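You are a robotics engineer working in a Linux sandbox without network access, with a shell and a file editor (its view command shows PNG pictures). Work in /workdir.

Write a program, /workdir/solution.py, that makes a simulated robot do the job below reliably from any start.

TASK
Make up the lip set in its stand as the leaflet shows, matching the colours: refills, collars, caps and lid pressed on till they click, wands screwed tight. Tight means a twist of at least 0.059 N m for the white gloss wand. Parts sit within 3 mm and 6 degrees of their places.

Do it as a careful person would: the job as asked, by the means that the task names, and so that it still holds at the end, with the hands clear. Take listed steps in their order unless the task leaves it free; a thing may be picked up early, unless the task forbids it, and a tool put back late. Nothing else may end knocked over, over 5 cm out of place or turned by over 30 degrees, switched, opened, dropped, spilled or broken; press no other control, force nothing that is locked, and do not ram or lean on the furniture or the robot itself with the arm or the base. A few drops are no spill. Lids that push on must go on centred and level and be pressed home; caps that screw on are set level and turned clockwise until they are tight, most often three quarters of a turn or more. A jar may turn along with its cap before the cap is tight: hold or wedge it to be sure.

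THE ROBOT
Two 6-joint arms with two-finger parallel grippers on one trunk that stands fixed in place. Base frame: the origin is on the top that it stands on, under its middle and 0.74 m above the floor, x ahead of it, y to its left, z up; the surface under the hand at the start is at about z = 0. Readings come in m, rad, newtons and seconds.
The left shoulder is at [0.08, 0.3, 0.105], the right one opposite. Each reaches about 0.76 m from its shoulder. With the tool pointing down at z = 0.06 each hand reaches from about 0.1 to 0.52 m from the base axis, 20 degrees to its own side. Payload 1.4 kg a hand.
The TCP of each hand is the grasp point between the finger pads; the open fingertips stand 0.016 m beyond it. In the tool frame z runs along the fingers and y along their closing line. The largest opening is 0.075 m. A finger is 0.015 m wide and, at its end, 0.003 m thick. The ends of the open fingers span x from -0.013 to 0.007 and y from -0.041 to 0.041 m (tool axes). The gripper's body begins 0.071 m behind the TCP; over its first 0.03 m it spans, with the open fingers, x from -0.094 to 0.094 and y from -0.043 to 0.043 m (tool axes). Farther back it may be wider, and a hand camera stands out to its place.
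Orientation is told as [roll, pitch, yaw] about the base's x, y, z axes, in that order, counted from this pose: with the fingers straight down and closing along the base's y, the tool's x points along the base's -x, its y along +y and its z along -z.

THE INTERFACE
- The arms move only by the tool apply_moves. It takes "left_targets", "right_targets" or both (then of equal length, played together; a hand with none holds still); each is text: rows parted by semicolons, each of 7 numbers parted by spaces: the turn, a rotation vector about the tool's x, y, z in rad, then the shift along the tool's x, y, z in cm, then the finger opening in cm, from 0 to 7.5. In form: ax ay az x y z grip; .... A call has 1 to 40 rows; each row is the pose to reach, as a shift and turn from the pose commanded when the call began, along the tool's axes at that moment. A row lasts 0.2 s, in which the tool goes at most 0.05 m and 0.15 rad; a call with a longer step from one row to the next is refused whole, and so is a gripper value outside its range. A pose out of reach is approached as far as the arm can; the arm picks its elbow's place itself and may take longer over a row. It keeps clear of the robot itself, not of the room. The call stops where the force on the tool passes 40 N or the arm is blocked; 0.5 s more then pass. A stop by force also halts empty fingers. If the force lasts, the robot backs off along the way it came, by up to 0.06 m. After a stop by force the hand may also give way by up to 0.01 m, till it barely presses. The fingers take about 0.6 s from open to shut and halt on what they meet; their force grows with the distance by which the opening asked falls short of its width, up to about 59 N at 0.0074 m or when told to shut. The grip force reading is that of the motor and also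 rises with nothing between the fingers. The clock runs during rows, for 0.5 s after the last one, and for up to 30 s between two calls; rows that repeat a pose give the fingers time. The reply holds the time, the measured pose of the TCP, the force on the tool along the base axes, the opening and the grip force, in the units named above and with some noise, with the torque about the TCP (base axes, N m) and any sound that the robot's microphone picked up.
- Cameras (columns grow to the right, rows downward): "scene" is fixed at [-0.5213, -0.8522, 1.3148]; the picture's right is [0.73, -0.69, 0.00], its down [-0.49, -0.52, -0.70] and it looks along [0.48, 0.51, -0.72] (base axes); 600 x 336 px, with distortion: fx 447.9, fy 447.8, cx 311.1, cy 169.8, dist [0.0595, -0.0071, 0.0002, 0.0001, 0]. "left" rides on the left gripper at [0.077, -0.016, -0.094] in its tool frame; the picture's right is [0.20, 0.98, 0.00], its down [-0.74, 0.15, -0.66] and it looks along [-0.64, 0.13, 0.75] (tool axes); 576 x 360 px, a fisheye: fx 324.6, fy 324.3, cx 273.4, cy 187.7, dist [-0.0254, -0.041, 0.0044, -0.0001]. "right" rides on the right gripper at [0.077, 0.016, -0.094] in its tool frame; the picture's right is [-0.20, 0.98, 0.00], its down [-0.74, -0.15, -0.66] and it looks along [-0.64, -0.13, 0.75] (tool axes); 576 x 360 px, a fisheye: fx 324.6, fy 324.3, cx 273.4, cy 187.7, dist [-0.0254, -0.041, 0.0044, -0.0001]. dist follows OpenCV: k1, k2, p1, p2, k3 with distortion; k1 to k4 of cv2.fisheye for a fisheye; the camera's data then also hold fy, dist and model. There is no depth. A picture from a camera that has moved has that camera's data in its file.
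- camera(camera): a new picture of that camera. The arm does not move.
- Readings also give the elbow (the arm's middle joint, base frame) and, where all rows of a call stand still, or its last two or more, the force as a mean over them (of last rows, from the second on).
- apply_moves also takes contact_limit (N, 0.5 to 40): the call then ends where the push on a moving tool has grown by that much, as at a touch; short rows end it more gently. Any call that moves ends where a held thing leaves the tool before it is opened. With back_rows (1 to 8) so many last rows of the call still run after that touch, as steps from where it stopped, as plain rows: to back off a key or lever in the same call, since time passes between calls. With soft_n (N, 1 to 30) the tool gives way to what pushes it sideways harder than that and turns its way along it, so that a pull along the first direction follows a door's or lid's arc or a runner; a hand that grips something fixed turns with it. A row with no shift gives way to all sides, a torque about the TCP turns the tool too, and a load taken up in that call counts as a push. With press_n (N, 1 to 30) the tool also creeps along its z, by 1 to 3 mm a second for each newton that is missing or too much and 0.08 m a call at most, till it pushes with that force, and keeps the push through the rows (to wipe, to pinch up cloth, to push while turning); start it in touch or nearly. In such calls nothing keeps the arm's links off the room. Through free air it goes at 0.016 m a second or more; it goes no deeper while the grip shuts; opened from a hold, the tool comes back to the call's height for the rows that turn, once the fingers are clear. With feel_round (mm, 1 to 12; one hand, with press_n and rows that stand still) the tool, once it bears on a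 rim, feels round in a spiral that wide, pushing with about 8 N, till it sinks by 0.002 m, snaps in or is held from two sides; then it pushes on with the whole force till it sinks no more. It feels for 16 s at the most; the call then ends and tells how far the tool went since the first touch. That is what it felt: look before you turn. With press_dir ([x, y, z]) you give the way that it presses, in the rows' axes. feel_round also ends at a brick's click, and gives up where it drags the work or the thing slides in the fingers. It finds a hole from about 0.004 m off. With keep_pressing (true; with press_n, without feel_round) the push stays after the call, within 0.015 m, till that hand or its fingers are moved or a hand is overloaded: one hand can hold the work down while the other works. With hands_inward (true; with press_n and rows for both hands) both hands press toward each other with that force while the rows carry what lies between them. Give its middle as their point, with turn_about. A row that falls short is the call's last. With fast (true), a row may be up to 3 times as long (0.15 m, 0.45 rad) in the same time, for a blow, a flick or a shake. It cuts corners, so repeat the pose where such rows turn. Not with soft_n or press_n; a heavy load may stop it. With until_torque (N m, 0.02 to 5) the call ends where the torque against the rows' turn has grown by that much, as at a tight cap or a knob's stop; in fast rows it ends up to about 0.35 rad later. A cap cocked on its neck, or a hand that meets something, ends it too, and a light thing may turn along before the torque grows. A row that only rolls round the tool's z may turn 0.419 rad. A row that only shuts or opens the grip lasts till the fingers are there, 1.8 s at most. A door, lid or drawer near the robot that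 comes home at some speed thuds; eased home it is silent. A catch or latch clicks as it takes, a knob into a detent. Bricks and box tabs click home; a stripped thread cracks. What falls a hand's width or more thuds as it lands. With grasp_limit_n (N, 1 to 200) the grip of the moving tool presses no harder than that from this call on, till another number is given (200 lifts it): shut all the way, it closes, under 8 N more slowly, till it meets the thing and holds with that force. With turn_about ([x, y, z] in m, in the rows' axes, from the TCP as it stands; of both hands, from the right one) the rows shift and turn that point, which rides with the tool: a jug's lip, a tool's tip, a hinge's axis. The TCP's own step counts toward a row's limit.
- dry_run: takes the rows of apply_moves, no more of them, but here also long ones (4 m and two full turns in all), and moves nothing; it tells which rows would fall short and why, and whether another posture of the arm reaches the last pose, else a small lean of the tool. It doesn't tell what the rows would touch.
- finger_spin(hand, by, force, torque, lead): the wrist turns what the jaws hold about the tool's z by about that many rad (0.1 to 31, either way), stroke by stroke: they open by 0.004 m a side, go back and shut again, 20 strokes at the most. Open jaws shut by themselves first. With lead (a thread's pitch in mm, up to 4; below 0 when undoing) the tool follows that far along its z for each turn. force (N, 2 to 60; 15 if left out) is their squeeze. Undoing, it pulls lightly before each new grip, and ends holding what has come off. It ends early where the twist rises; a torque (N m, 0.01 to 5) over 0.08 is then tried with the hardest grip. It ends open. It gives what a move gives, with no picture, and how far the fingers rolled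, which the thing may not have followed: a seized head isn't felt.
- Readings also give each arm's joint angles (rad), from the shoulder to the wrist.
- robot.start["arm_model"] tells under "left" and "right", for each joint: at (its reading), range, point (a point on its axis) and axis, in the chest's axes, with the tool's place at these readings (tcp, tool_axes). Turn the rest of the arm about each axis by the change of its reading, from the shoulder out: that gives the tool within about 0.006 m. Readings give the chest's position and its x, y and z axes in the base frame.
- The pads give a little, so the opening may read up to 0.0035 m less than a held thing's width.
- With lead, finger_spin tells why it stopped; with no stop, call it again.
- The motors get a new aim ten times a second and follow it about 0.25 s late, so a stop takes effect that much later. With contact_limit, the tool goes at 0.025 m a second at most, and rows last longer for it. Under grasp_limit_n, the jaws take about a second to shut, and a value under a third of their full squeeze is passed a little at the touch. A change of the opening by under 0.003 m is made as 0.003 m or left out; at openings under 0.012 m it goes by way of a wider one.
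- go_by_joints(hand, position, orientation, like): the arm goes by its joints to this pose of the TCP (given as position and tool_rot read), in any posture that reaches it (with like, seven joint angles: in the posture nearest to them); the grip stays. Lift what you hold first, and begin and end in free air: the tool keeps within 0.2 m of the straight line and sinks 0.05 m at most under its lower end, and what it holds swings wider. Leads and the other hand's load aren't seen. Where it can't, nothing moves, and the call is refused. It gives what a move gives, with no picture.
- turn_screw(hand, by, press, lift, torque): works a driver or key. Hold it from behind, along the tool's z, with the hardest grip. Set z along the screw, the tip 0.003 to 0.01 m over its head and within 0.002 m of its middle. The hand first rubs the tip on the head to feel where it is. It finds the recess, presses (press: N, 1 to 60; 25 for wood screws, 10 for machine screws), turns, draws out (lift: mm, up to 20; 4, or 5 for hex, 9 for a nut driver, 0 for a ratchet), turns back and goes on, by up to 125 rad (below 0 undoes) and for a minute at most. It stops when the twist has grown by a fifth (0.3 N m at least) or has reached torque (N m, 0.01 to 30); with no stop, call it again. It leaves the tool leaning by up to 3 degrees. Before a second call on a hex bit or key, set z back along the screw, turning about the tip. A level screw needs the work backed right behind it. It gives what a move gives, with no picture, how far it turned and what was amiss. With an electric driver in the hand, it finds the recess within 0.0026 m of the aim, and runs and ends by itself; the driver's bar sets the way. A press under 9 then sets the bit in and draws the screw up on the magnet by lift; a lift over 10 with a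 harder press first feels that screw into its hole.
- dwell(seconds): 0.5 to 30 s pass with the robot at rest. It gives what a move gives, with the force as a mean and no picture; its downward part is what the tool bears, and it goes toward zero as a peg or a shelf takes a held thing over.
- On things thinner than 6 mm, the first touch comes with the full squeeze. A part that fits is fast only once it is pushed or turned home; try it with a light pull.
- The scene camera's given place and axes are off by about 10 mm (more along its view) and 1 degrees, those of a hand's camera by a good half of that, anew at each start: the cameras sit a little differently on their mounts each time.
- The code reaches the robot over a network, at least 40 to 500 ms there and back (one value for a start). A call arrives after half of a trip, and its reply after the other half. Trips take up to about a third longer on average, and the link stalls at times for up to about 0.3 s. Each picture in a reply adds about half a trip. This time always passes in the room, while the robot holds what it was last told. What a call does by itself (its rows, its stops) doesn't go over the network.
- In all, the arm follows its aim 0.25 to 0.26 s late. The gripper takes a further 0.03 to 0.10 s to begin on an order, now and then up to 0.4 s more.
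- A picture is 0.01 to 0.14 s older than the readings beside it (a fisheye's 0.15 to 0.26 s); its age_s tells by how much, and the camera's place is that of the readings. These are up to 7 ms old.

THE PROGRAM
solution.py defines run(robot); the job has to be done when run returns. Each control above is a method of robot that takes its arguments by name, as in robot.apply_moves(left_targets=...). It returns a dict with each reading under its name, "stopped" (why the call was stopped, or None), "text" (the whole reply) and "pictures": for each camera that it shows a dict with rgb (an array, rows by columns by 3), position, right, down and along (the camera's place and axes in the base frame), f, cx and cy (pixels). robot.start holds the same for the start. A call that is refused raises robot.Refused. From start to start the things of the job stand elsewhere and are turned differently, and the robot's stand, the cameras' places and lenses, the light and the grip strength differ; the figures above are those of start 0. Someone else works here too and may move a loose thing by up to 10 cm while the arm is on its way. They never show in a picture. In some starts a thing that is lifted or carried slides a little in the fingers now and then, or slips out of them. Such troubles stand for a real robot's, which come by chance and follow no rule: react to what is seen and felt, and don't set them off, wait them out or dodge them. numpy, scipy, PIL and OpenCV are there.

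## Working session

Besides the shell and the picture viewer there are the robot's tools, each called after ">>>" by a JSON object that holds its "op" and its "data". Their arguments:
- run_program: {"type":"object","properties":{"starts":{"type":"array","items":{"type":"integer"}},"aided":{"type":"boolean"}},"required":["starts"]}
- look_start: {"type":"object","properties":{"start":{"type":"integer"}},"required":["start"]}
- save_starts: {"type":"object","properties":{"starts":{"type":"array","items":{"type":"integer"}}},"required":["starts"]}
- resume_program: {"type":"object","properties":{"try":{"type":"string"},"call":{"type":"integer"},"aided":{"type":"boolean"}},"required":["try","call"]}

Start 0 reads:
time_s: 0.0
left_position: [0.3985, 0.294, 0.1128]
left_tool_rot: [-0.011, 0.005, 0.009]
left_ft_force: [-0.2, -0.9, -0.6]
left_moment: [-0.02, -0.01, 0.0]
left_finger_gap: 0.0749
left_grip_force: 0.0
left_joint angles: [0.01, 0.438, 0.0, 1.339, 1.37, 1.559, 0.019]
left_elbow: [0.1919, 0.2989, 0.3439]
right_position: [0.398, -0.2934, 0.1212]
right_tool_rot: [0.012, 0.021, -0.005]
right_ft_force: [0.1, -0.3, 0.6]
right_moment: [-0.01, -0.03, 0.0]
right_finger_gap: 0.0749
right_grip_force: 0.1
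right_joint angles: [0.012, 0.452, 0.0, 1.286, 1.422, 1.557, 0.017]
right_elbow: [0.196, -0.2981, 0.3418]
chest position: [0.0001, -0.0001, 0.1049]
chest axes: [[1.0, 0.0, 0.0], [0.0, 1.0, 0.0], [0.0, 0.0, 1.0]]
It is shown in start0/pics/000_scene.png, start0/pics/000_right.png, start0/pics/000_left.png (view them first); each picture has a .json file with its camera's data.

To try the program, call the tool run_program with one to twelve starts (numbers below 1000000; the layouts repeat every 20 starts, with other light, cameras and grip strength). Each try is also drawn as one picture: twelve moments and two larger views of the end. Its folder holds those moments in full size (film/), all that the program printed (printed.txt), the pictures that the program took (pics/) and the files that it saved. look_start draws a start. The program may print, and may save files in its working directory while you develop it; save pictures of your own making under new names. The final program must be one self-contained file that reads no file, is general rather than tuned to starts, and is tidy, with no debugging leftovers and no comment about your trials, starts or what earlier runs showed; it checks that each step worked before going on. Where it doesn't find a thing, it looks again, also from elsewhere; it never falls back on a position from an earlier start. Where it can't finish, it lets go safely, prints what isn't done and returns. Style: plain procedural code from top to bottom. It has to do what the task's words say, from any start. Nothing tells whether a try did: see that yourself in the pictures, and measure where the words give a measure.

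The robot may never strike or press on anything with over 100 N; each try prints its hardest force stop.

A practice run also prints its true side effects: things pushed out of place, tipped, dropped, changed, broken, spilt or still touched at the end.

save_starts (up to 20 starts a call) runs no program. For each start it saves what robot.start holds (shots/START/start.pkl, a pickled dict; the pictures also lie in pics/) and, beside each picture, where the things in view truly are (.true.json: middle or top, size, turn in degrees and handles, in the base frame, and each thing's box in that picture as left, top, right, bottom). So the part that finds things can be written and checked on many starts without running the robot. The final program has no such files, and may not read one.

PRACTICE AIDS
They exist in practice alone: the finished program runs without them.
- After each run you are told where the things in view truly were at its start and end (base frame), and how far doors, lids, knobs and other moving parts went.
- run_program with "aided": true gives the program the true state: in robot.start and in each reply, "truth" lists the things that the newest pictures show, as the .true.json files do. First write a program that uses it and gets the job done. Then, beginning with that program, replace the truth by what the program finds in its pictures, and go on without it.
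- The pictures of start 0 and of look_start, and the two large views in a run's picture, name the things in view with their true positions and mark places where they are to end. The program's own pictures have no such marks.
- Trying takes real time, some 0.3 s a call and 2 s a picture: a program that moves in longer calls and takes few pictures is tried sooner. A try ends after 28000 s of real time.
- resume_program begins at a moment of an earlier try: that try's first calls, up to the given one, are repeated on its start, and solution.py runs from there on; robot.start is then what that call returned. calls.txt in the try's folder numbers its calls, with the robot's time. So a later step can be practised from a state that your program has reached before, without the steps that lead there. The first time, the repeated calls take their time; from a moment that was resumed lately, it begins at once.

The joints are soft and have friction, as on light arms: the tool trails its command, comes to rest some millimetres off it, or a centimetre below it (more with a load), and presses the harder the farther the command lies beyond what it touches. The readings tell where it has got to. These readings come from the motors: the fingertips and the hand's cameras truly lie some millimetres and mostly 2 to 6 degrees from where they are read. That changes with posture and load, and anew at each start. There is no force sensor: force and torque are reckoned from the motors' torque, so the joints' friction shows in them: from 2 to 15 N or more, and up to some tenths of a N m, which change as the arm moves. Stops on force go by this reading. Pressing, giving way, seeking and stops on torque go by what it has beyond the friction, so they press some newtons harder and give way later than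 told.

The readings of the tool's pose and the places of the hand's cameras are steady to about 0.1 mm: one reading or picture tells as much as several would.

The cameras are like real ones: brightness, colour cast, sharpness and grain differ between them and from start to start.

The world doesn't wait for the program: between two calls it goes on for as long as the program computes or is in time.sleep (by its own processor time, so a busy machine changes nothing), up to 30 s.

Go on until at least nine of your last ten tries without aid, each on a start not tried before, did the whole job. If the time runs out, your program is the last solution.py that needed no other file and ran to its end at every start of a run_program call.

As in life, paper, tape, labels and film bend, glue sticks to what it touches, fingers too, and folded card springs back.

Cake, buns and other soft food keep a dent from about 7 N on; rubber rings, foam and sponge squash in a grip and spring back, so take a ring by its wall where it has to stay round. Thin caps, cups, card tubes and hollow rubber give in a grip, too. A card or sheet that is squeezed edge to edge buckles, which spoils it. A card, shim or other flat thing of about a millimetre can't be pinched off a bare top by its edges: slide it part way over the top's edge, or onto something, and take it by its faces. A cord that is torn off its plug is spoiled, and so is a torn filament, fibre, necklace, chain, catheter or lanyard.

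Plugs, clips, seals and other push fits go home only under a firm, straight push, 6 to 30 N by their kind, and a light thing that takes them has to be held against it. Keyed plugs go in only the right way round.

```bash
cd /workdir; ls -laR . | head -60; nproc; free -g; python3 -c "import cv2, numpy, scipy; print(cv2.__version__, numpy.__version__, scipy.__version__)"; pip list 2>/dev/null
```

```text
.:
total 16
drwxr-xr-x  4 agent agent 4096 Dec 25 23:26 .
drwxr-xr-x 22 root  root  4096 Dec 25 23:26 ..
drwxr-xr-x  2 agent agent 4096 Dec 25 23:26 pics
drwxr-xr-x  3 agent agent 4096 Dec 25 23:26 start0

./pics:
total 8
drwxr-xr-x 2 agent agent 4096 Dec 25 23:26 .
drwxr-xr-x 4 agent agent 4096 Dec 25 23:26 ..

./start0:
total 12
drwxr-xr-x 3 agent agent 4096 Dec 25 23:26 .
drwxr-xr-x 4 agent agent 4096 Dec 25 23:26 ..
drwxr-xr-x 2 agent agent 4096 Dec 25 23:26 pics

./start0/pics:
total 880
drwxr-xr-x 2 agent agent   4096 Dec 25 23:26 .
drwxr-xr-x 3 agent agent   4096 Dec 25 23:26 ..
-rw-r--r-- 1 agent agent    273 Jan  1  1970 000_left.json
-rw-r--r-- 1 agent agent 247864 Jan  1  1970 000_left.png
-rw-r--r-- 1 agent agent    277 Jan  1  1970 000_right.json
-rw-r--r-- 1 agent agent 325505 Jan  1  1970 000_right.png
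-rw-r--r-- 1 agent agent    278 Jan  1  1970 000_scene.json
-rw-r--r-- 1 agent agent 302265 Jan  1  1970 000_scene.png
2
               total        used        free      shared  buff/cache   available
Mem:               3           0           3           0           0           3
Swap:              0           0           0
4.12.0 2.3.5 1.16.1
```

View /workdir/start0/pics/000_scene.png

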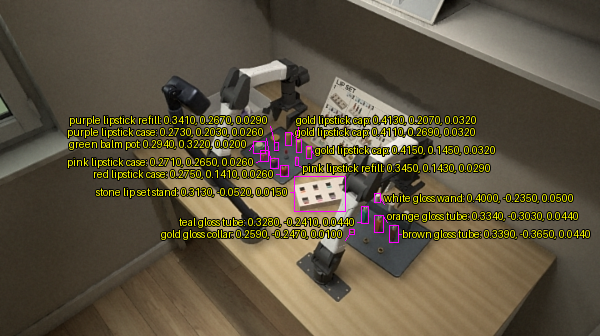

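View /workdir/start0/pics/000_right.png

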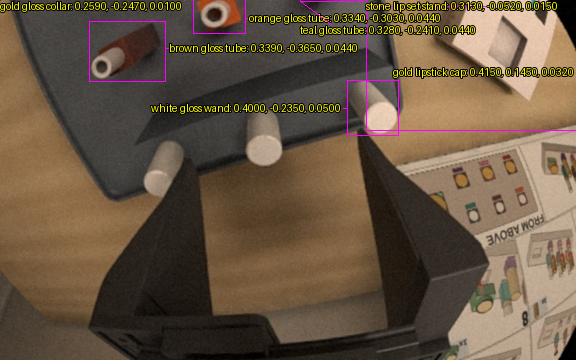

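View /workdir/start0/pics/000_left.png

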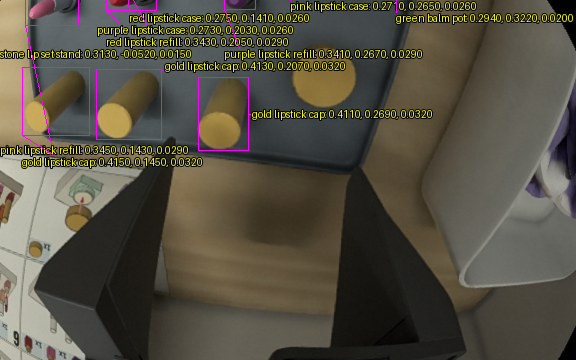

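>>> {"op": "save_starts", "data": {"starts": [0,1,2,3,4,5,6,7,8,9,10,11,12,13,14,15,16,17,18,19]}}

```text
shots/0: start.pkl, pics/000_scene.true.json, pics/000_right.true.json, pics/000_left.true.json
shots/1: start.pkl, pics/000_scene.true.json, pics/000_right.true.json, pics/000_left.true.json
shots/2: start.pkl, pics/000_scene.true.json, pics/000_right.true.json, pics/000_left.true.json
shots/3: start.pkl, pics/000_scene.true.json, pics/000_right.true.json, pics/000_left.true.json
shots/4: start.pkl, pics/000_scene.true.json, pics/000_right.true.json, pics/000_left.true.json
shots/5: start.pkl, pics/000_scene.true.json, pics/000_right.true.json, pics/000_left.true.json
shots/6: start.pkl, pics/000_scene.true.json, pics/000_right.true.json, pics/000_left.true.json
shots/7: start.pkl, pics/000_scene.true.json, pics/000_right.true.json, pics/000_left.true.json
shots/8: start.pkl, pics/000_scene.true.json, pics/000_right.true.json, pics/000_left.true.json
shots/9: start.pkl, pics/000_scene.true.json, pics/000_right.true.json, pics/000_left.true.json
shots/10: start.pkl, pics/000_scene.true.json, pics/000_right.true.json, pics/000_left.true.json
shots/11: start.pkl, pics/000_scene.true.json, pics/000_right.true.json, pics/000_left.true.json
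shots/12: start.pkl, pics/000_scene.true.json, pics/000_right.true.json, pics/000_left.true.json
shots/13: start.pkl, pics/000_scene.true.json, pics/000_right.true.json, pics/000_left.true.json
shots/14: start.pkl, pics/000_scene.true.json, pics/000_right.true.json, pics/000_left.true.json
shots/15: start.pkl, pics/000_scene.true.json, pics/000_right.true.json, pics/000_left.true.json
shots/16: start.pkl, pics/000_scene.true.json, pics/000_right.true.json, pics/000_left.true.json
shots/17: start.pkl, pics/000_scene.true.json, pics/000_right.true.json, pics/000_left.true.json
shots/18: start.pkl, pics/000_scene.true.json, pics/000_right.true.json, pics/000_left.true.json
shots/19: start.pkl, pics/000_scene.true.json, pics/000_right.true.json, pics/000_left.true.json
```

```bash
cd /workdir; cat start0/pics/*.json
```

```text
{"position": [0.3222, 0.2781, 0.2057], "right": [-0.2113, 0.9773, -0.0102], "down": [0.7409, 0.167, 0.6506], "along": [0.6375, 0.13, -0.7594], "f": 324.6, "cx": 273.4, "cy": 187.7, "fy": 324.3, "dist": [-0.0254, -0.041, 0.0044, -0.0001], "model": "fisheye", "age_s": 0.216}{"position": [0.3229, -0.2789, 0.2163], "right": [0.2099, 0.9777, 0.0076], "down": [0.7513, -0.1663, 0.6387], "along": [0.6257, -0.1284, -0.7694], "f": 324.6, "cx": 273.4, "cy": 187.7, "fy": 324.3, "dist": [-0.0254, -0.041, 0.0044, -0.0001], "model": "fisheye", "age_s": 0.216}{"position": [-0.5213, -0.8522, 1.3148], "right": [0.7273, -0.6863, 0.0], "down": [-0.4919, -0.5212, -0.6974], "along": [0.4787, 0.5072, -0.7167], "f": 447.9, "cx": 311.1, "cy": 169.8, "fy": 447.8, "dist": [0.0595, -0.0071, 0.0002, 0.0001, 0], "model": "radial", "age_s": 0.096}
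```

```bash
cd /workdir; ls -R shots/0; cat shots/0/pics/000_scene.true.json; echo; cat shots/0/pics/000_right.true.json; echo; cat shots/0/pics/000_left.true.json; python3 -c "
import pickle
d=pickle.load(open('shots/0/start.pkl','rb'))
for k,v in d.items():
    if k=='pictures':
        for c,p in v.items(): print(c,{a:(b if a!='rgb' else b.shape) for a,b in p.items()})
    else: print(k,':',v)
"
```

```text
shots/0:
pics
start.pkl

shots/0/pics:
000_left.json
000_left.png
000_left.true.json
000_right.json
000_right.png
000_right.true.json
000_scene.json
000_scene.png
000_scene.true.json
{"time_s": 0.0, "things": [{"name": "stone lip set stand", "centre": [0.313, -0.052, 0.015], "size": [0.22, 0.11, 0.03], "yaw": -30.0, "tilt": 0, "foot_top_z": [0.0, 0.03], "box": [294, 176, 345, 211]}, {"name": "red lipstick case", "centre": [0.275, 0.141, 0.026], "size": [0.022, 0.022, 0.042], "yaw": 92.0, "tilt": 0, "foot_top_z": [0.005, 0.047], "box": [280, 165, 288, 176]}, {"name": "pink lipstick case", "centre": [0.271, 0.265, 0.026], "size": [0.022, 0.022, 0.042], "yaw": 92.0, "tilt": 0, "foot_top_z": [0.005, 0.047], "box": [260, 150, 268, 161]}, {"name": "purple lipstick case", "centre": [0.273, 0.203, 0.026], "size": [0.022, 0.022, 0.042], "yaw": 92.0, "tilt": 0, "foot_top_z": [0.005, 0.047], "box": [270, 158, 278, 168]}, {"name": "orange gloss tube", "centre": [0.334, -0.303, 0.044], "size": [0.018, 0.018, 0.078], "yaw": 95.0, "tilt": 0, "foot_top_z": [0.005, 0.083], "box": [374, 215, 383, 232]}, {"name": "brown gloss tube", "centre": [0.339, -0.365, 0.044], "size": [0.018, 0.018, 0.078], "yaw": 95.0, "tilt": 0, "foot_top_z": [0.005, 0.083], "box": [389, 225, 398, 242]}, {"name": "teal gloss tube", "centre": [0.328, -0.241, 0.044], "size": [0.018, 0.018, 0.078], "yaw": 95.0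, "tilt": 0, "foot_top_z": [0.005, 0.083], "box": [361, 206, 368, 223]}, {"name": "green balm pot", "centre": [0.294, 0.322, 0.02], "size": [0.038, 0.038, 0.03], "yaw": 92.0, "tilt": 0, "foot_top_z": [0.005, 0.035], "box": [253, 141, 265, 153]}, {"name": "red lipstick refill", "centre": [0.343, 0.205, 0.029], "size": [0.013, 0.013, 0.048], "yaw": 92.0, "tilt": 0, "foot_top_z": [0.005, 0.053]}, {"name": "gold lipstick cap", "centre": [0.411, 0.269, 0.032], "size": [0.023, 0.023, 0.053], "yaw": 92.0, "tilt": 0, "foot_top_z": [0.005, 0.058], "box": [285, 132, 291, 145]}, {"name": "pink lipstick refill", "centre": [0.345, 0.143, 0.029], "size": [0.013, 0.013, 0.048], "yaw": 92.0, "tilt": 0, "foot_top_z": [0.005, 0.053], "box": [295, 157, 298, 165]}, {"name": "gold lipstick cap", "centre": [0.413, 0.207, 0.032], "size": [0.023, 0.023, 0.053], "yaw": 92.0, "tilt": 0, "foot_top_z": [0.005, 0.058], "box": [296, 139, 301, 152]}, {"name": "purple lipstick refill", "centre": [0.341, 0.267, 0.029], "size": [0.013, 0.013, 0.048], "yaw": 92.0, "tilt": 0, "foot_top_z": [0.005, 0.053], "box": [274, 142, 278, 150]}, {"name": "gold lipstick cap", "centre": [0.415, 0.145, 0.032], "size": [0.023, 0.023, 0.053], "yaw": 92.0, "tilt": 0, "foot_top_z": [0.005, 0.058], "box": [306, 146, 311, 158]}, {"name": "gold gloss collar", "centre": [0.259, -0.247, 0.01], "size": [0.018, 0.018, 0.01], "yaw": 95.0, "tilt": 0, "foot_top_z": [0.005, 0.015], "box": [349, 229, 354, 234]}, {"name": "white gloss wand", "centre": [0.4, -0.235, 0.05], "size": [0.018, 0.018, 0.078], "yaw": 95.0, "tilt": 0, "foot_top_z": [0.011, 0.089], "box": [374, 193, 380, 202]}]}
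{"time_s": 0.0, "things": [{"name": "stone lip set stand", "centre": [0.313, -0.052, 0.015], "size": [0.22, 0.11, 0.03], "yaw": -30.0, "tilt": 0, "foot_top_z": [0.0, 0.03], "box": [366, -137, 604, 130]}, {"name": "red lipstick case", "centre": [0.275, 0.141, 0.026], "size": [0.022, 0.022, 0.042], "yaw": 92.0, "tilt": 0, "foot_top_z": [0.005, 0.047]}, {"name": "pink lipstick case", "centre": [0.271, 0.265, 0.026], "size": [0.022, 0.022, 0.042], "yaw": 92.0, "tilt": 0, "foot_top_z": [0.005, 0.047]}, {"name": "purple lipstick case", "centre": [0.273, 0.203, 0.026], "size": [0.022, 0.022, 0.042], "yaw": 92.0, "tilt": 0, "foot_top_z": [0.005, 0.047]}, {"name": "orange gloss tube", "centre": [0.334, -0.303, 0.044], "size": [0.018, 0.018, 0.078], "yaw": 95.0, "tilt": 0, "foot_top_z": [0.005, 0.083], "box": [193, -12, 245, 33]}, {"name": "brown gloss tube", "centre": [0.339, -0.365, 0.044], "size": [0.018, 0.018, 0.078], "yaw": 95.0, "tilt": 0, "foot_top_z": [0.005, 0.083], "box": [89, 21, 165, 81]}, {"name": "teal gloss tube", "centre": [0.328, -0.241, 0.044], "size": [0.018, 0.018, 0.078], "yaw": 95.0, "tilt": 0, "foot_top_z": [0.005, 0.083], "box": [300, -43, 363, 1]}, {"name": "green balm pot", "centre": [0.294, 0.322, 0.02], "size": [0.038, 0.038, 0.03], "yaw": 92.0, "tilt": 0, "foot_top_z": [0.005, 0.035]}, {"name": "red lipstick refill", "centre": [0.343, 0.205, 0.029], "size": [0.013, 0.013, 0.048], "yaw": 92.0, "tilt": 0, "foot_top_z": [0.005, 0.053]}, {"name": "gold lipstick cap", "centre": [0.411, 0.269, 0.032], "size": [0.023, 0.023, 0.053], "yaw": 92.0, "tilt": 0, "foot_top_z": [0.005, 0.058]}, {"name": "pink lipstick refill", "centre": [0.345, 0.143, 0.029], "size": [0.013, 0.013, 0.048], "yaw": 92.0, "tilt": 0, "foot_top_z": [0.005, 0.053]}, {"name": "gold lipstick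 cap", "centre": [0.413, 0.207, 0.032], "size": [0.023, 0.023, 0.053], "yaw": 92.0, "tilt": 0, "foot_top_z": [0.005, 0.058]}, {"name": "purple lipstick refill", "centre": [0.341, 0.267, 0.029], "size": [0.013, 0.013, 0.048], "yaw": 92.0, "tilt": 0, "foot_top_z": [0.005, 0.053]}, {"name": "gold lipstick cap", "centre": [0.415, 0.145, 0.032], "size": [0.023, 0.023, 0.053], "yaw": 92.0, "tilt": 0, "foot_top_z": [0.005, 0.058], "box": [588, 67, 595, 84]}, {"name": "gold gloss collar", "centre": [0.259, -0.247, 0.01], "size": [0.018, 0.018, 0.01], "yaw": 95.0, "tilt": 0, "foot_top_z": [0.005, 0.015], "box": [272, -116, 303, -93]}, {"name": "white gloss wand", "centre": [0.4, -0.235, 0.05], "size": [0.018, 0.018, 0.078], "yaw": 95.0, "tilt": 0, "foot_top_z": [0.011, 0.089], "box": [347, 80, 398, 135]}]}
{"time_s": 0.0, "things": [{"name": "stone lip set stand", "centre": [0.313, -0.052, 0.015], "size": [0.22, 0.11, 0.03], "yaw": -30.0, "tilt": 0, "foot_top_z": [0.0, 0.03], "box": [-55, -12, -2, 117]}, {"name": "red lipstick case", "centre": [0.275, 0.141, 0.026], "size": [0.022, 0.022, 0.042], "yaw": 92.0, "tilt": 0, "foot_top_z": [0.005, 0.047], "box": [9, -120, 125, -28]}, {"name": "pink lipstick case", "centre": [0.271, 0.265, 0.026], "size": [0.022, 0.022, 0.042], "yaw": 92.0, "tilt": 0, "foot_top_z": [0.005, 0.047], "box": [232, -131, 286, -87]}, {"name": "purple lipstick case", "centre": [0.273, 0.203, 0.026], "size": [0.022, 0.022, 0.042], "yaw": 92.0, "tilt": 0, "foot_top_z": [0.005, 0.047], "box": [97, -135, 196, -68]}, {"name": "orange gloss tube", "centre": [0.334, -0.303, 0.044], "size": [0.018, 0.018, 0.078], "yaw": 95.0, "tilt": 0, "foot_top_z": [0.005, 0.083]}, {"name": "brown gloss tube", "centre": [0.339, -0.365, 0.044], "size": [0.018, 0.018, 0.078], "yaw": 95.0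, "tilt": 0, "foot_top_z": [0.005, 0.083]}, {"name": "teal gloss tube", "centre": [0.328, -0.241, 0.044], "size": [0.018, 0.018, 0.078], "yaw": 95.0, "tilt": 0, "foot_top_z": [0.005, 0.083]}, {"name": "green balm pot", "centre": [0.294, 0.322, 0.02], "size": [0.038, 0.038, 0.03], "yaw": 92.0, "tilt": 0, "foot_top_z": [0.005, 0.035], "box": [308, -94, 416, -13]}, {"name": "red lipstick refill", "centre": [0.343, 0.205, 0.029], "size": [0.013, 0.013, 0.048], "yaw": 92.0, "tilt": 0, "foot_top_z": [0.005, 0.053], "box": [106, -21, 156, 10]}, {"name": "gold lipstick cap", "centre": [0.411, 0.269, 0.032], "size": [0.023, 0.023, 0.053], "yaw": 92.0, "tilt": 0, "foot_top_z": [0.005, 0.058], "box": [198, 77, 248, 150]}, {"name": "pink lipstick refill", "centre": [0.345, 0.143, 0.029], "size": [0.013, 0.013, 0.048], "yaw": 92.0, "tilt": 0, "foot_top_z": [0.005, 0.053], "box": [25, -15, 78, 25]}, {"name": "gold lipstick cap", "centre": [0.413, 0.207, 0.032], "size": [0.023, 0.023, 0.053], "yaw": 92.0, "tilt": 0, "foot_top_z": [0.005, 0.058], "box": [96, 69, 161, 139]}, {"name": "purple lipstick refill", "centre": [0.341, 0.267, 0.029], "size": [0.013, 0.013, 0.048], "yaw": 92.0, "tilt": 0, "foot_top_z": [0.005, 0.053], "box": [224, -17, 255, 9]}, {"name": "gold lipstick cap", "centre": [0.415, 0.145, 0.032], "size": [0.023, 0.023, 0.053], "yaw": 92.0, "tilt": 0, "foot_top_z": [0.005, 0.058], "box": [22, 67, 89, 135]}, {"name": "gold gloss collar", "centre": [0.259, -0.247, 0.01], "size": [0.018, 0.018, 0.01], "yaw": 95.0, "tilt": 0, "foot_top_z": [0.005, 0.015]}, {"name": "white gloss wand", "centre": [0.4, -0.235, 0.05], "size": [0.018, 0.018, 0.078], "yaw": 95.0, "tilt": 0, "foot_top_z": [0.011, 0.089]}]}stopped : None
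text : time_s: 0.0
left_position: [0.3985, 0.294, 0.1128]
left_tool_rot: [-0.011, 0.005, 0.009]
left_ft_force: [-0.2, -0.9, -0.6]
left_moment: [-0.02, -0.01, 0.0]
left_finger_gap: 0.0749
left_grip_force: 0.0
left_joint angles: [0.01, 0.438, 0.0, 1.339, 1.37, 1.559, 0.019]
left_elbow: [0.1919, 0.2989, 0.3439]
right_position: [0.398, -0.2934, 0.1212]
right_tool_rot: [0.012, 0.021, -0.005]
right_ft_force: [0.1, -0.3, 0.6]
right_moment: [-0.01, -0.03, 0.0]
right_finger_gap: 0.0749
right_grip_force: 0.1
right_joint angles: [0.012, 0.452, 0.0, 1.286, 1.422, 1.557, 0.017]
right_elbow: [0.196, -0.2981, 0.3418]
chest position: [0.0001, -0.0001, 0.1049]
chest axes: [[1.0, 0.0, 0.0], [0.0, 1.0, 0.0], [0.0, 0.0, 1.0]]
time_s : 0.0
left_position : [0.3985, 0.294, 0.1128]
left_tool_rot : [-0.011, 0.005, 0.009]
left_ft_force : [-0.2, -0.9, -0.6]
left_moment : [-0.02, -0.01, 0.0]
left_finger_gap : 0.0749
left_grip_force : 0.0
left_joint angles : [0.01, 0.438, 0.0, 1.339, 1.37, 1.559, 0.019]
left_elbow : [0.1919, 0.2989, 0.3439]
right_position : [0.398, -0.2934, 0.1212]
right_tool_rot : [0.012, 0.021, -0.005]
right_ft_force : [0.1, -0.3, 0.6]
right_moment : [-0.01, -0.03, 0.0]
right_finger_gap : 0.0749
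right_grip_force : 0.1
right_joint angles : [0.012, 0.452, 0.0, 1.286, 1.422, 1.557, 0.017]
right_elbow : [0.196, -0.2981, 0.3418]
chest position : [0.0001, -0.0001, 0.1049]
chest axes : [[1.0, 0.0, 0.0], [0.0, 1.0, 0.0], [0.0, 0.0, 1.0]]
scene {'position': array([-0.5213, -0.8522,  1.3148]), 'right': array([ 0.7273, -0.6863,  0.    ]), 'down': array([-0.4919, -0.5212, -0.6974]), 'along': array([ 0.4787,  0.5072, -0.7167]), 'f': 447.9, 'cx': 311.1, 'cy': 169.8, 'fy': 447.8, 'dist': array([ 0.0595, -0.0071,  0.0002,  0.0001,  0.    ]), 'model': 'radial', 'age_s': 0.096, 'rgb': (336, 600, 3)}
right {'position': array([ 0.3229, -0.2789,  0.2163]), 'right': array([0.2099, 0.9777, 0.0076]), 'down': array([ 0.7513, -0.1663,  0.6387]), 'along': array([ 0.6257, -0.1284, -0.7694]), 'f': 324.6, 'cx': 273.4, 'cy': 187.7, 'fy': 324.3, 'dist': array([-0.0254, -0.041 ,  0.0044, -0.0001]), 'model': 'fisheye', 'age_s': 0.216, 'rgb': (360, 576, 3)}
left {'position': array([0.3222, 0.2781, 0.2057]), 'right': array([-0.2113,  0.9773, -0.0102]), 'down': array([0.7409, 0.167 , 0.6506]), 'along': array([ 0.6375,  0.13  , -0.7594]), 'f': 324.6, 'cx': 273.4, 'cy': 187.7, 'fy': 324.3, 'dist': array([-0.0254, -0.041 ,  0.0044, -0.0001]), 'model': 'fisheye', 'age_s': 0.216, 'rgb': (360, 576, 3)}
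arm_model : {'left': {'at': [0.00977, 0.43755, 0.0, 1.33884, 1.37061, 1.55945, 0.01902], 'range': [[-2.58309, 3.01942], [-1.53589, 2.05949], [0.0, 0.0], [0.03491, 3.05433], [-1.53589, 1.53589], [0.03491, 3.10669], [-2.05949, 2.05949]], 'point': [[0.06, 0.3, -0.0409], [0.08, 0.2998, 0.0], [0.08, 0.2998, 0.0], [0.1919, 0.2987, 0.2392], [0.444, 0.2962, 0.2479], [0.483, 0.2959, 0.1736], [0.4433, 0.2959, 0.1386]], 'axis': [[0.0, 0.0, -1.0], [0.0098, 1.0, 0.0], [0.0, 0.0, 0.0], [0.0098, 1.0, 0.0], [0.0098, 1.0, 0.0], [0.9999, -0.0098, -0.0055], [0.0057, 0.0113, 0.9999]], 'slides': [False, False, False, False, False, False, False], 'tcp': [0.3986, 0.294, 0.0078], 'tool_axes': [[-0.9999, -0.0093, 0.0058], [-0.0094, 0.9999, -0.0112], [-0.0057, -0.0113, -0.9999]]}, 'right': {'at': [0.01169, 0.45291, 0.0, 1.28683, 1.42314, 1.55753, 0.01763], 'range': [[-2.58309, 3.01942], [-1.53589, 2.05949], [0.0, 0.0], [0.03491, 3.05433], [-1.53589, 1.53589], [0.03491, 3.10669], [-2.05949, 2.05949]], 'point': [[0.06, -0.3, -0.0409], [0.08, -0.2997, 0.0], [0.08, -0.2997, 0.0], [0.1955, -0.2984, 0.2374], [0.4471, -0.2955, 0.2554], [0.485, -0.2951, 0.1806], [0.4448, -0.2951, 0.1461]], 'axis': [[0.0, 0.0, 1.0], [-0.0116, 0.9999, 0.0], [0.0, 0.0, 0.0], [-0.0116, 0.9999, 0.0], [-0.0116, 0.9999, 0.0], [-0.9997, -0.0116, 0.0213], [-0.0214, 0.013, -0.9997]], 'slides': [False, False, False, False, False, False, False], 'tcp': [0.398, -0.2931, 0.0161], 'tool_axes': [[-0.9998, 0.0061, 0.0215], [0.0064, 0.9999, 0.0129], [-0.0214, 0.013, -0.9997]]}}
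```

```bash
cd /workdir; mkdir -p v; python3 -c "
import cv2, numpy as np
ims=[cv2.imread(f'shots/{i}/pics/000_scene.png') for i in range(20)]
for k in range(0,20,6):
    s=ims[k:k+6]
    while len(s)<6: s.append(np.zeros_like(ims[0]))
    cv2.imwrite(f'v/sc{k}.png',np.vstack([np.hstack(s[0:3]),np.hstack(s[3:6])]))
im=ims[0][60:300,200:460]
cv2.imwrite('v/a.png',cv2.resize(im,None,fx=5,fy=5,interpolation=cv2.INTER_CUBIC))
"
python3 - <<'E'
import json
for i in range(20):
    d=json.load(open(f'/workdir/shots/{i}/pics/000_scene.true.json'))
    print(i)
    for t in d['things']:
        print('   ',t['name'],t['centre'],t['size'],t['yaw'],t['foot_top_z'],{k:v for k,v in t.items() if k not in('name','centre','size','yaw','foot_top_z','box','tilt')})
    if i>3: break
E
```

```text
0
    stone lip set stand [0.313, -0.052, 0.015] [0.22, 0.11, 0.03] -30.0 [0.0, 0.03] {}
    red lipstick case [0.275, 0.141, 0.026] [0.022, 0.022, 0.042] 92.0 [0.005, 0.047] {}
    pink lipstick case [0.271, 0.265, 0.026] [0.022, 0.022, 0.042] 92.0 [0.005, 0.047] {}
    purple lipstick case [0.273, 0.203, 0.026] [0.022, 0.022, 0.042] 92.0 [0.005, 0.047] {}
    orange gloss tube [0.334, -0.303, 0.044] [0.018, 0.018, 0.078] 95.0 [0.005, 0.083] {}
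    brown gloss tube [0.339, -0.365, 0.044] [0.018, 0.018, 0.078] 95.0 [0.005, 0.083] {}
    teal gloss tube [0.328, -0.241, 0.044] [0.018, 0.018, 0.078] 95.0 [0.005, 0.083] {}
    green balm pot [0.294, 0.322, 0.02] [0.038, 0.038, 0.03] 92.0 [0.005, 0.035] {}
    red lipstick refill [0.343, 0.205, 0.029] [0.013, 0.013, 0.048] 92.0 [0.005, 0.053] {}
    gold lipstick cap [0.411, 0.269, 0.032] [0.023, 0.023, 0.053] 92.0 [0.005, 0.058] {}
    pink lipstick refill [0.345, 0.143, 0.029] [0.013, 0.013, 0.048] 92.0 [0.005, 0.053] {}
    gold lipstick cap [0.413, 0.207, 0.032] [0.023, 0.023, 0.053] 92.0 [0.005, 0.058] {}
    purple lipstick refill [0.341, 0.267, 0.029] [0.013, 0.013, 0.048] 92.0 [0.005, 0.053] {}
    gold lipstick cap [0.415, 0.145, 0.032] [0.023, 0.023, 0.053] 92.0 [0.005, 0.058] {}
    gold gloss collar [0.259, -0.247, 0.01] [0.018, 0.018, 0.01] 95.0 [0.005, 0.015] {}
    white gloss wand [0.4, -0.235, 0.05] [0.018, 0.018, 0.078] 95.0 [0.011, 0.089] {}
1
    stone lip set stand [0.387, -0.11, 0.015] [0.22, 0.11, 0.03] 86.0 [0.0, 0.03] {}
    red lipstick case [0.308, 0.082, 0.026] [0.022, 0.022, 0.042] 90.0 [0.005, 0.047] {}
    pink lipstick case [0.308, 0.206, 0.026] [0.022, 0.022, 0.042] 90.0 [0.005, 0.047] {}
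    purple lipstick case [0.308, 0.144, 0.026] [0.022, 0.022, 0.042] 90.0 [0.005, 0.047] {}
    orange gloss tube [0.385, -0.359, 0.044] [0.018, 0.018, 0.078] 88.0 [0.005, 0.083] {}
    brown gloss tube [0.383, -0.421, 0.044] [0.018, 0.018, 0.078] 88.0 [0.005, 0.083] {}
    teal gloss tube [0.386, -0.297, 0.044] [0.018, 0.018, 0.078] 88.0 [0.005, 0.083] {}
    green balm pot [0.333, 0.263, 0.02] [0.038, 0.038, 0.03] 90.0 [0.005, 0.035] {}
    red lipstick refill [0.378, 0.144, 0.029] [0.013, 0.013, 0.048] 90.0 [0.005, 0.053] {}
    gold lipstick cap [0.448, 0.206, 0.032] [0.023, 0.023, 0.053] 90.0 [0.005, 0.058] {}
    pink lipstick refill [0.378, 0.082, 0.029] [0.013, 0.013, 0.048] 90.0 [0.005, 0.053] {}
    gold lipstick cap [0.448, 0.144, 0.032] [0.023, 0.023, 0.053] 90.0 [0.005, 0.058] {}
    purple lipstick refill [0.378, 0.206, 0.029] [0.013, 0.013, 0.048] 90.0 [0.005, 0.053] {}
    gold lipstick cap [0.448, 0.082, 0.032] [0.023, 0.023, 0.053] 90.0 [0.005, 0.058] {}
    gold gloss collar [0.316, -0.295, 0.01] [0.018, 0.018, 0.01] 88.0 [0.005, 0.015] {}
    white gloss wand [0.458, -0.299, 0.05] [0.018, 0.018, 0.078] 88.0 [0.011, 0.089] {}
2
    stone lip set stand [0.358, -0.017, 0.015] [0.22, 0.11, 0.03] -9.0 [0.0, 0.03] {}
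    red lipstick case [0.316, 0.196, 0.026] [0.022, 0.022, 0.042] 92.0 [0.005, 0.047] {}
    pink lipstick case [0.312, 0.32, 0.026] [0.022, 0.022, 0.042] 92.0 [0.005, 0.047] {}
    purple lipstick case [0.314, 0.258, 0.026] [0.022, 0.022, 0.042] 92.0 [0.005, 0.047] {}
    orange gloss tube [0.394, -0.246, 0.044] [0.018, 0.018, 0.078] 87.0 [0.005, 0.083] {}
    brown gloss tube [0.391, -0.307, 0.044] [0.018, 0.018, 0.078] 87.0 [0.005, 0.083] {}
    teal gloss tube [0.397, -0.184, 0.044] [0.018, 0.018, 0.078] 87.0 [0.005, 0.083] {}
    green balm pot [0.335, 0.377, 0.02] [0.038, 0.038, 0.03] 92.0 [0.005, 0.035] {}
    red lipstick refill [0.384, 0.26, 0.029] [0.013, 0.013, 0.048] 92.0 [0.005, 0.053] {}
    gold lipstick cap [0.452, 0.324, 0.032] [0.023, 0.023, 0.053] 92.0 [0.005, 0.058] {}
    pink lipstick refill [0.386, 0.198, 0.029] [0.013, 0.013, 0.048] 92.0 [0.005, 0.053] {}
    gold lipstick cap [0.454, 0.262, 0.032] [0.023, 0.023, 0.053] 92.0 [0.005, 0.058] {}
    purple lipstick refill [0.382, 0.322, 0.029] [0.013, 0.013, 0.048] 92.0 [0.005, 0.053] {}
    gold lipstick cap [0.456, 0.2, 0.032] [0.023, 0.023, 0.053] 92.0 [0.005, 0.058] {}
    gold gloss collar [0.327, -0.18, 0.01] [0.018, 0.018, 0.01] 87.0 [0.005, 0.015] {}
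    white gloss wand [0.469, -0.187, 0.05] [0.018, 0.018, 0.078] 87.0 [0.011, 0.089] {}
3
    stone lip set stand [0.309, 0.024, 0.015] [0.22, 0.11, 0.03] -10.0 [0.0, 0.03] {}
    red lipstick case [0.264, 0.196, 0.026] [0.022, 0.022, 0.042] 93.0 [0.005, 0.047] {}
    pink lipstick case [0.258, 0.32, 0.026] [0.022, 0.022, 0.042] 93.0 [0.005, 0.047] {}
    purple lipstick case [0.261, 0.258, 0.026] [0.022, 0.022, 0.042] 93.0 [0.005, 0.047] {}
    orange gloss tube [0.338, -0.267, 0.044] [0.018, 0.018, 0.078] 83.0 [0.005, 0.083] {}
    brown gloss tube [0.33, -0.329, 0.044] [0.018, 0.018, 0.078] 83.0 [0.005, 0.083] {}
    teal gloss tube [0.346, -0.206, 0.044] [0.018, 0.018, 0.078] 83.0 [0.005, 0.083] {}
    green balm pot [0.281, 0.378, 0.02] [0.038, 0.038, 0.03] 93.0 [0.005, 0.035] {}
    red lipstick refill [0.331, 0.261, 0.029] [0.013, 0.013, 0.048] 93.0 [0.005, 0.053] {}
    gold lipstick cap [0.398, 0.326, 0.032] [0.023, 0.023, 0.053] 93.0 [0.005, 0.058] {}
    pink lipstick refill [0.334, 0.199, 0.029] [0.013, 0.013, 0.048] 93.0 [0.005, 0.053] {}
    gold lipstick cap [0.401, 0.264, 0.032] [0.023, 0.023, 0.053] 93.0 [0.005, 0.058] {}
    purple lipstick refill [0.328, 0.323, 0.029] [0.013, 0.013, 0.048] 93.0 [0.005, 0.053] {}
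    gold lipstick cap [0.404, 0.202, 0.032] [0.023, 0.023, 0.053] 93.0 [0.005, 0.058] {}
    gold gloss collar [0.277, -0.197, 0.01] [0.018, 0.018, 0.01] 83.0 [0.005, 0.015] {}
    white gloss wand [0.417, -0.215, 0.05] [0.018, 0.018, 0.078] 83.0 [0.011, 0.089] {}
4
    stone lip set stand [0.329, -0.142, 0.015] [0.22, 0.11, 0.03] -94.0 [0.0, 0.03] {}
    red lipstick case [0.31, 0.05, 0.026] [0.022, 0.022, 0.042] 86.0 [0.005, 0.047] {}
    pink lipstick case [0.318, 0.173, 0.026] [0.022, 0.022, 0.042] 86.0 [0.005, 0.047] {}
    purple lipstick case [0.314, 0.112, 0.026] [0.022, 0.022, 0.042] 86.0 [0.005, 0.047] {}
    orange gloss tube [0.38, -0.404, 0.044] [0.018, 0.018, 0.078] 91.0 [0.005, 0.083] {}
    brown gloss tube [0.381, -0.466, 0.044] [0.018, 0.018, 0.078] 91.0 [0.005, 0.083] {}
    teal gloss tube [0.379, -0.342, 0.044] [0.018, 0.018, 0.078] 91.0 [0.005, 0.083] {}
    green balm pot [0.346, 0.229, 0.02] [0.038, 0.038, 0.03] 86.0 [0.005, 0.035] {}
    red lipstick refill [0.384, 0.107, 0.029] [0.013, 0.013, 0.048] 86.0 [0.005, 0.053] {}
    gold lipstick cap [0.458, 0.165, 0.032] [0.023, 0.023, 0.053] 86.0 [0.005, 0.058] {}
    pink lipstick refill [0.38, 0.045, 0.029] [0.013, 0.013, 0.048] 86.0 [0.005, 0.053] {}
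    gold lipstick cap [0.454, 0.103, 0.032] [0.023, 0.023, 0.053] 86.0 [0.005, 0.058] {}
    purple lipstick refill [0.388, 0.169, 0.029] [0.013, 0.013, 0.048] 86.0 [0.005, 0.053] {}
    gold lipstick cap [0.45, 0.041, 0.032] [0.023, 0.023, 0.053] 86.0 [0.005, 0.058] {}
    gold gloss collar [0.309, -0.343, 0.01] [0.018, 0.018, 0.01] 91.0 [0.005, 0.015] {}
    white gloss wand [0.451, -0.341, 0.05] [0.018, 0.018, 0.078] 91.0 [0.011, 0.089] {}
```

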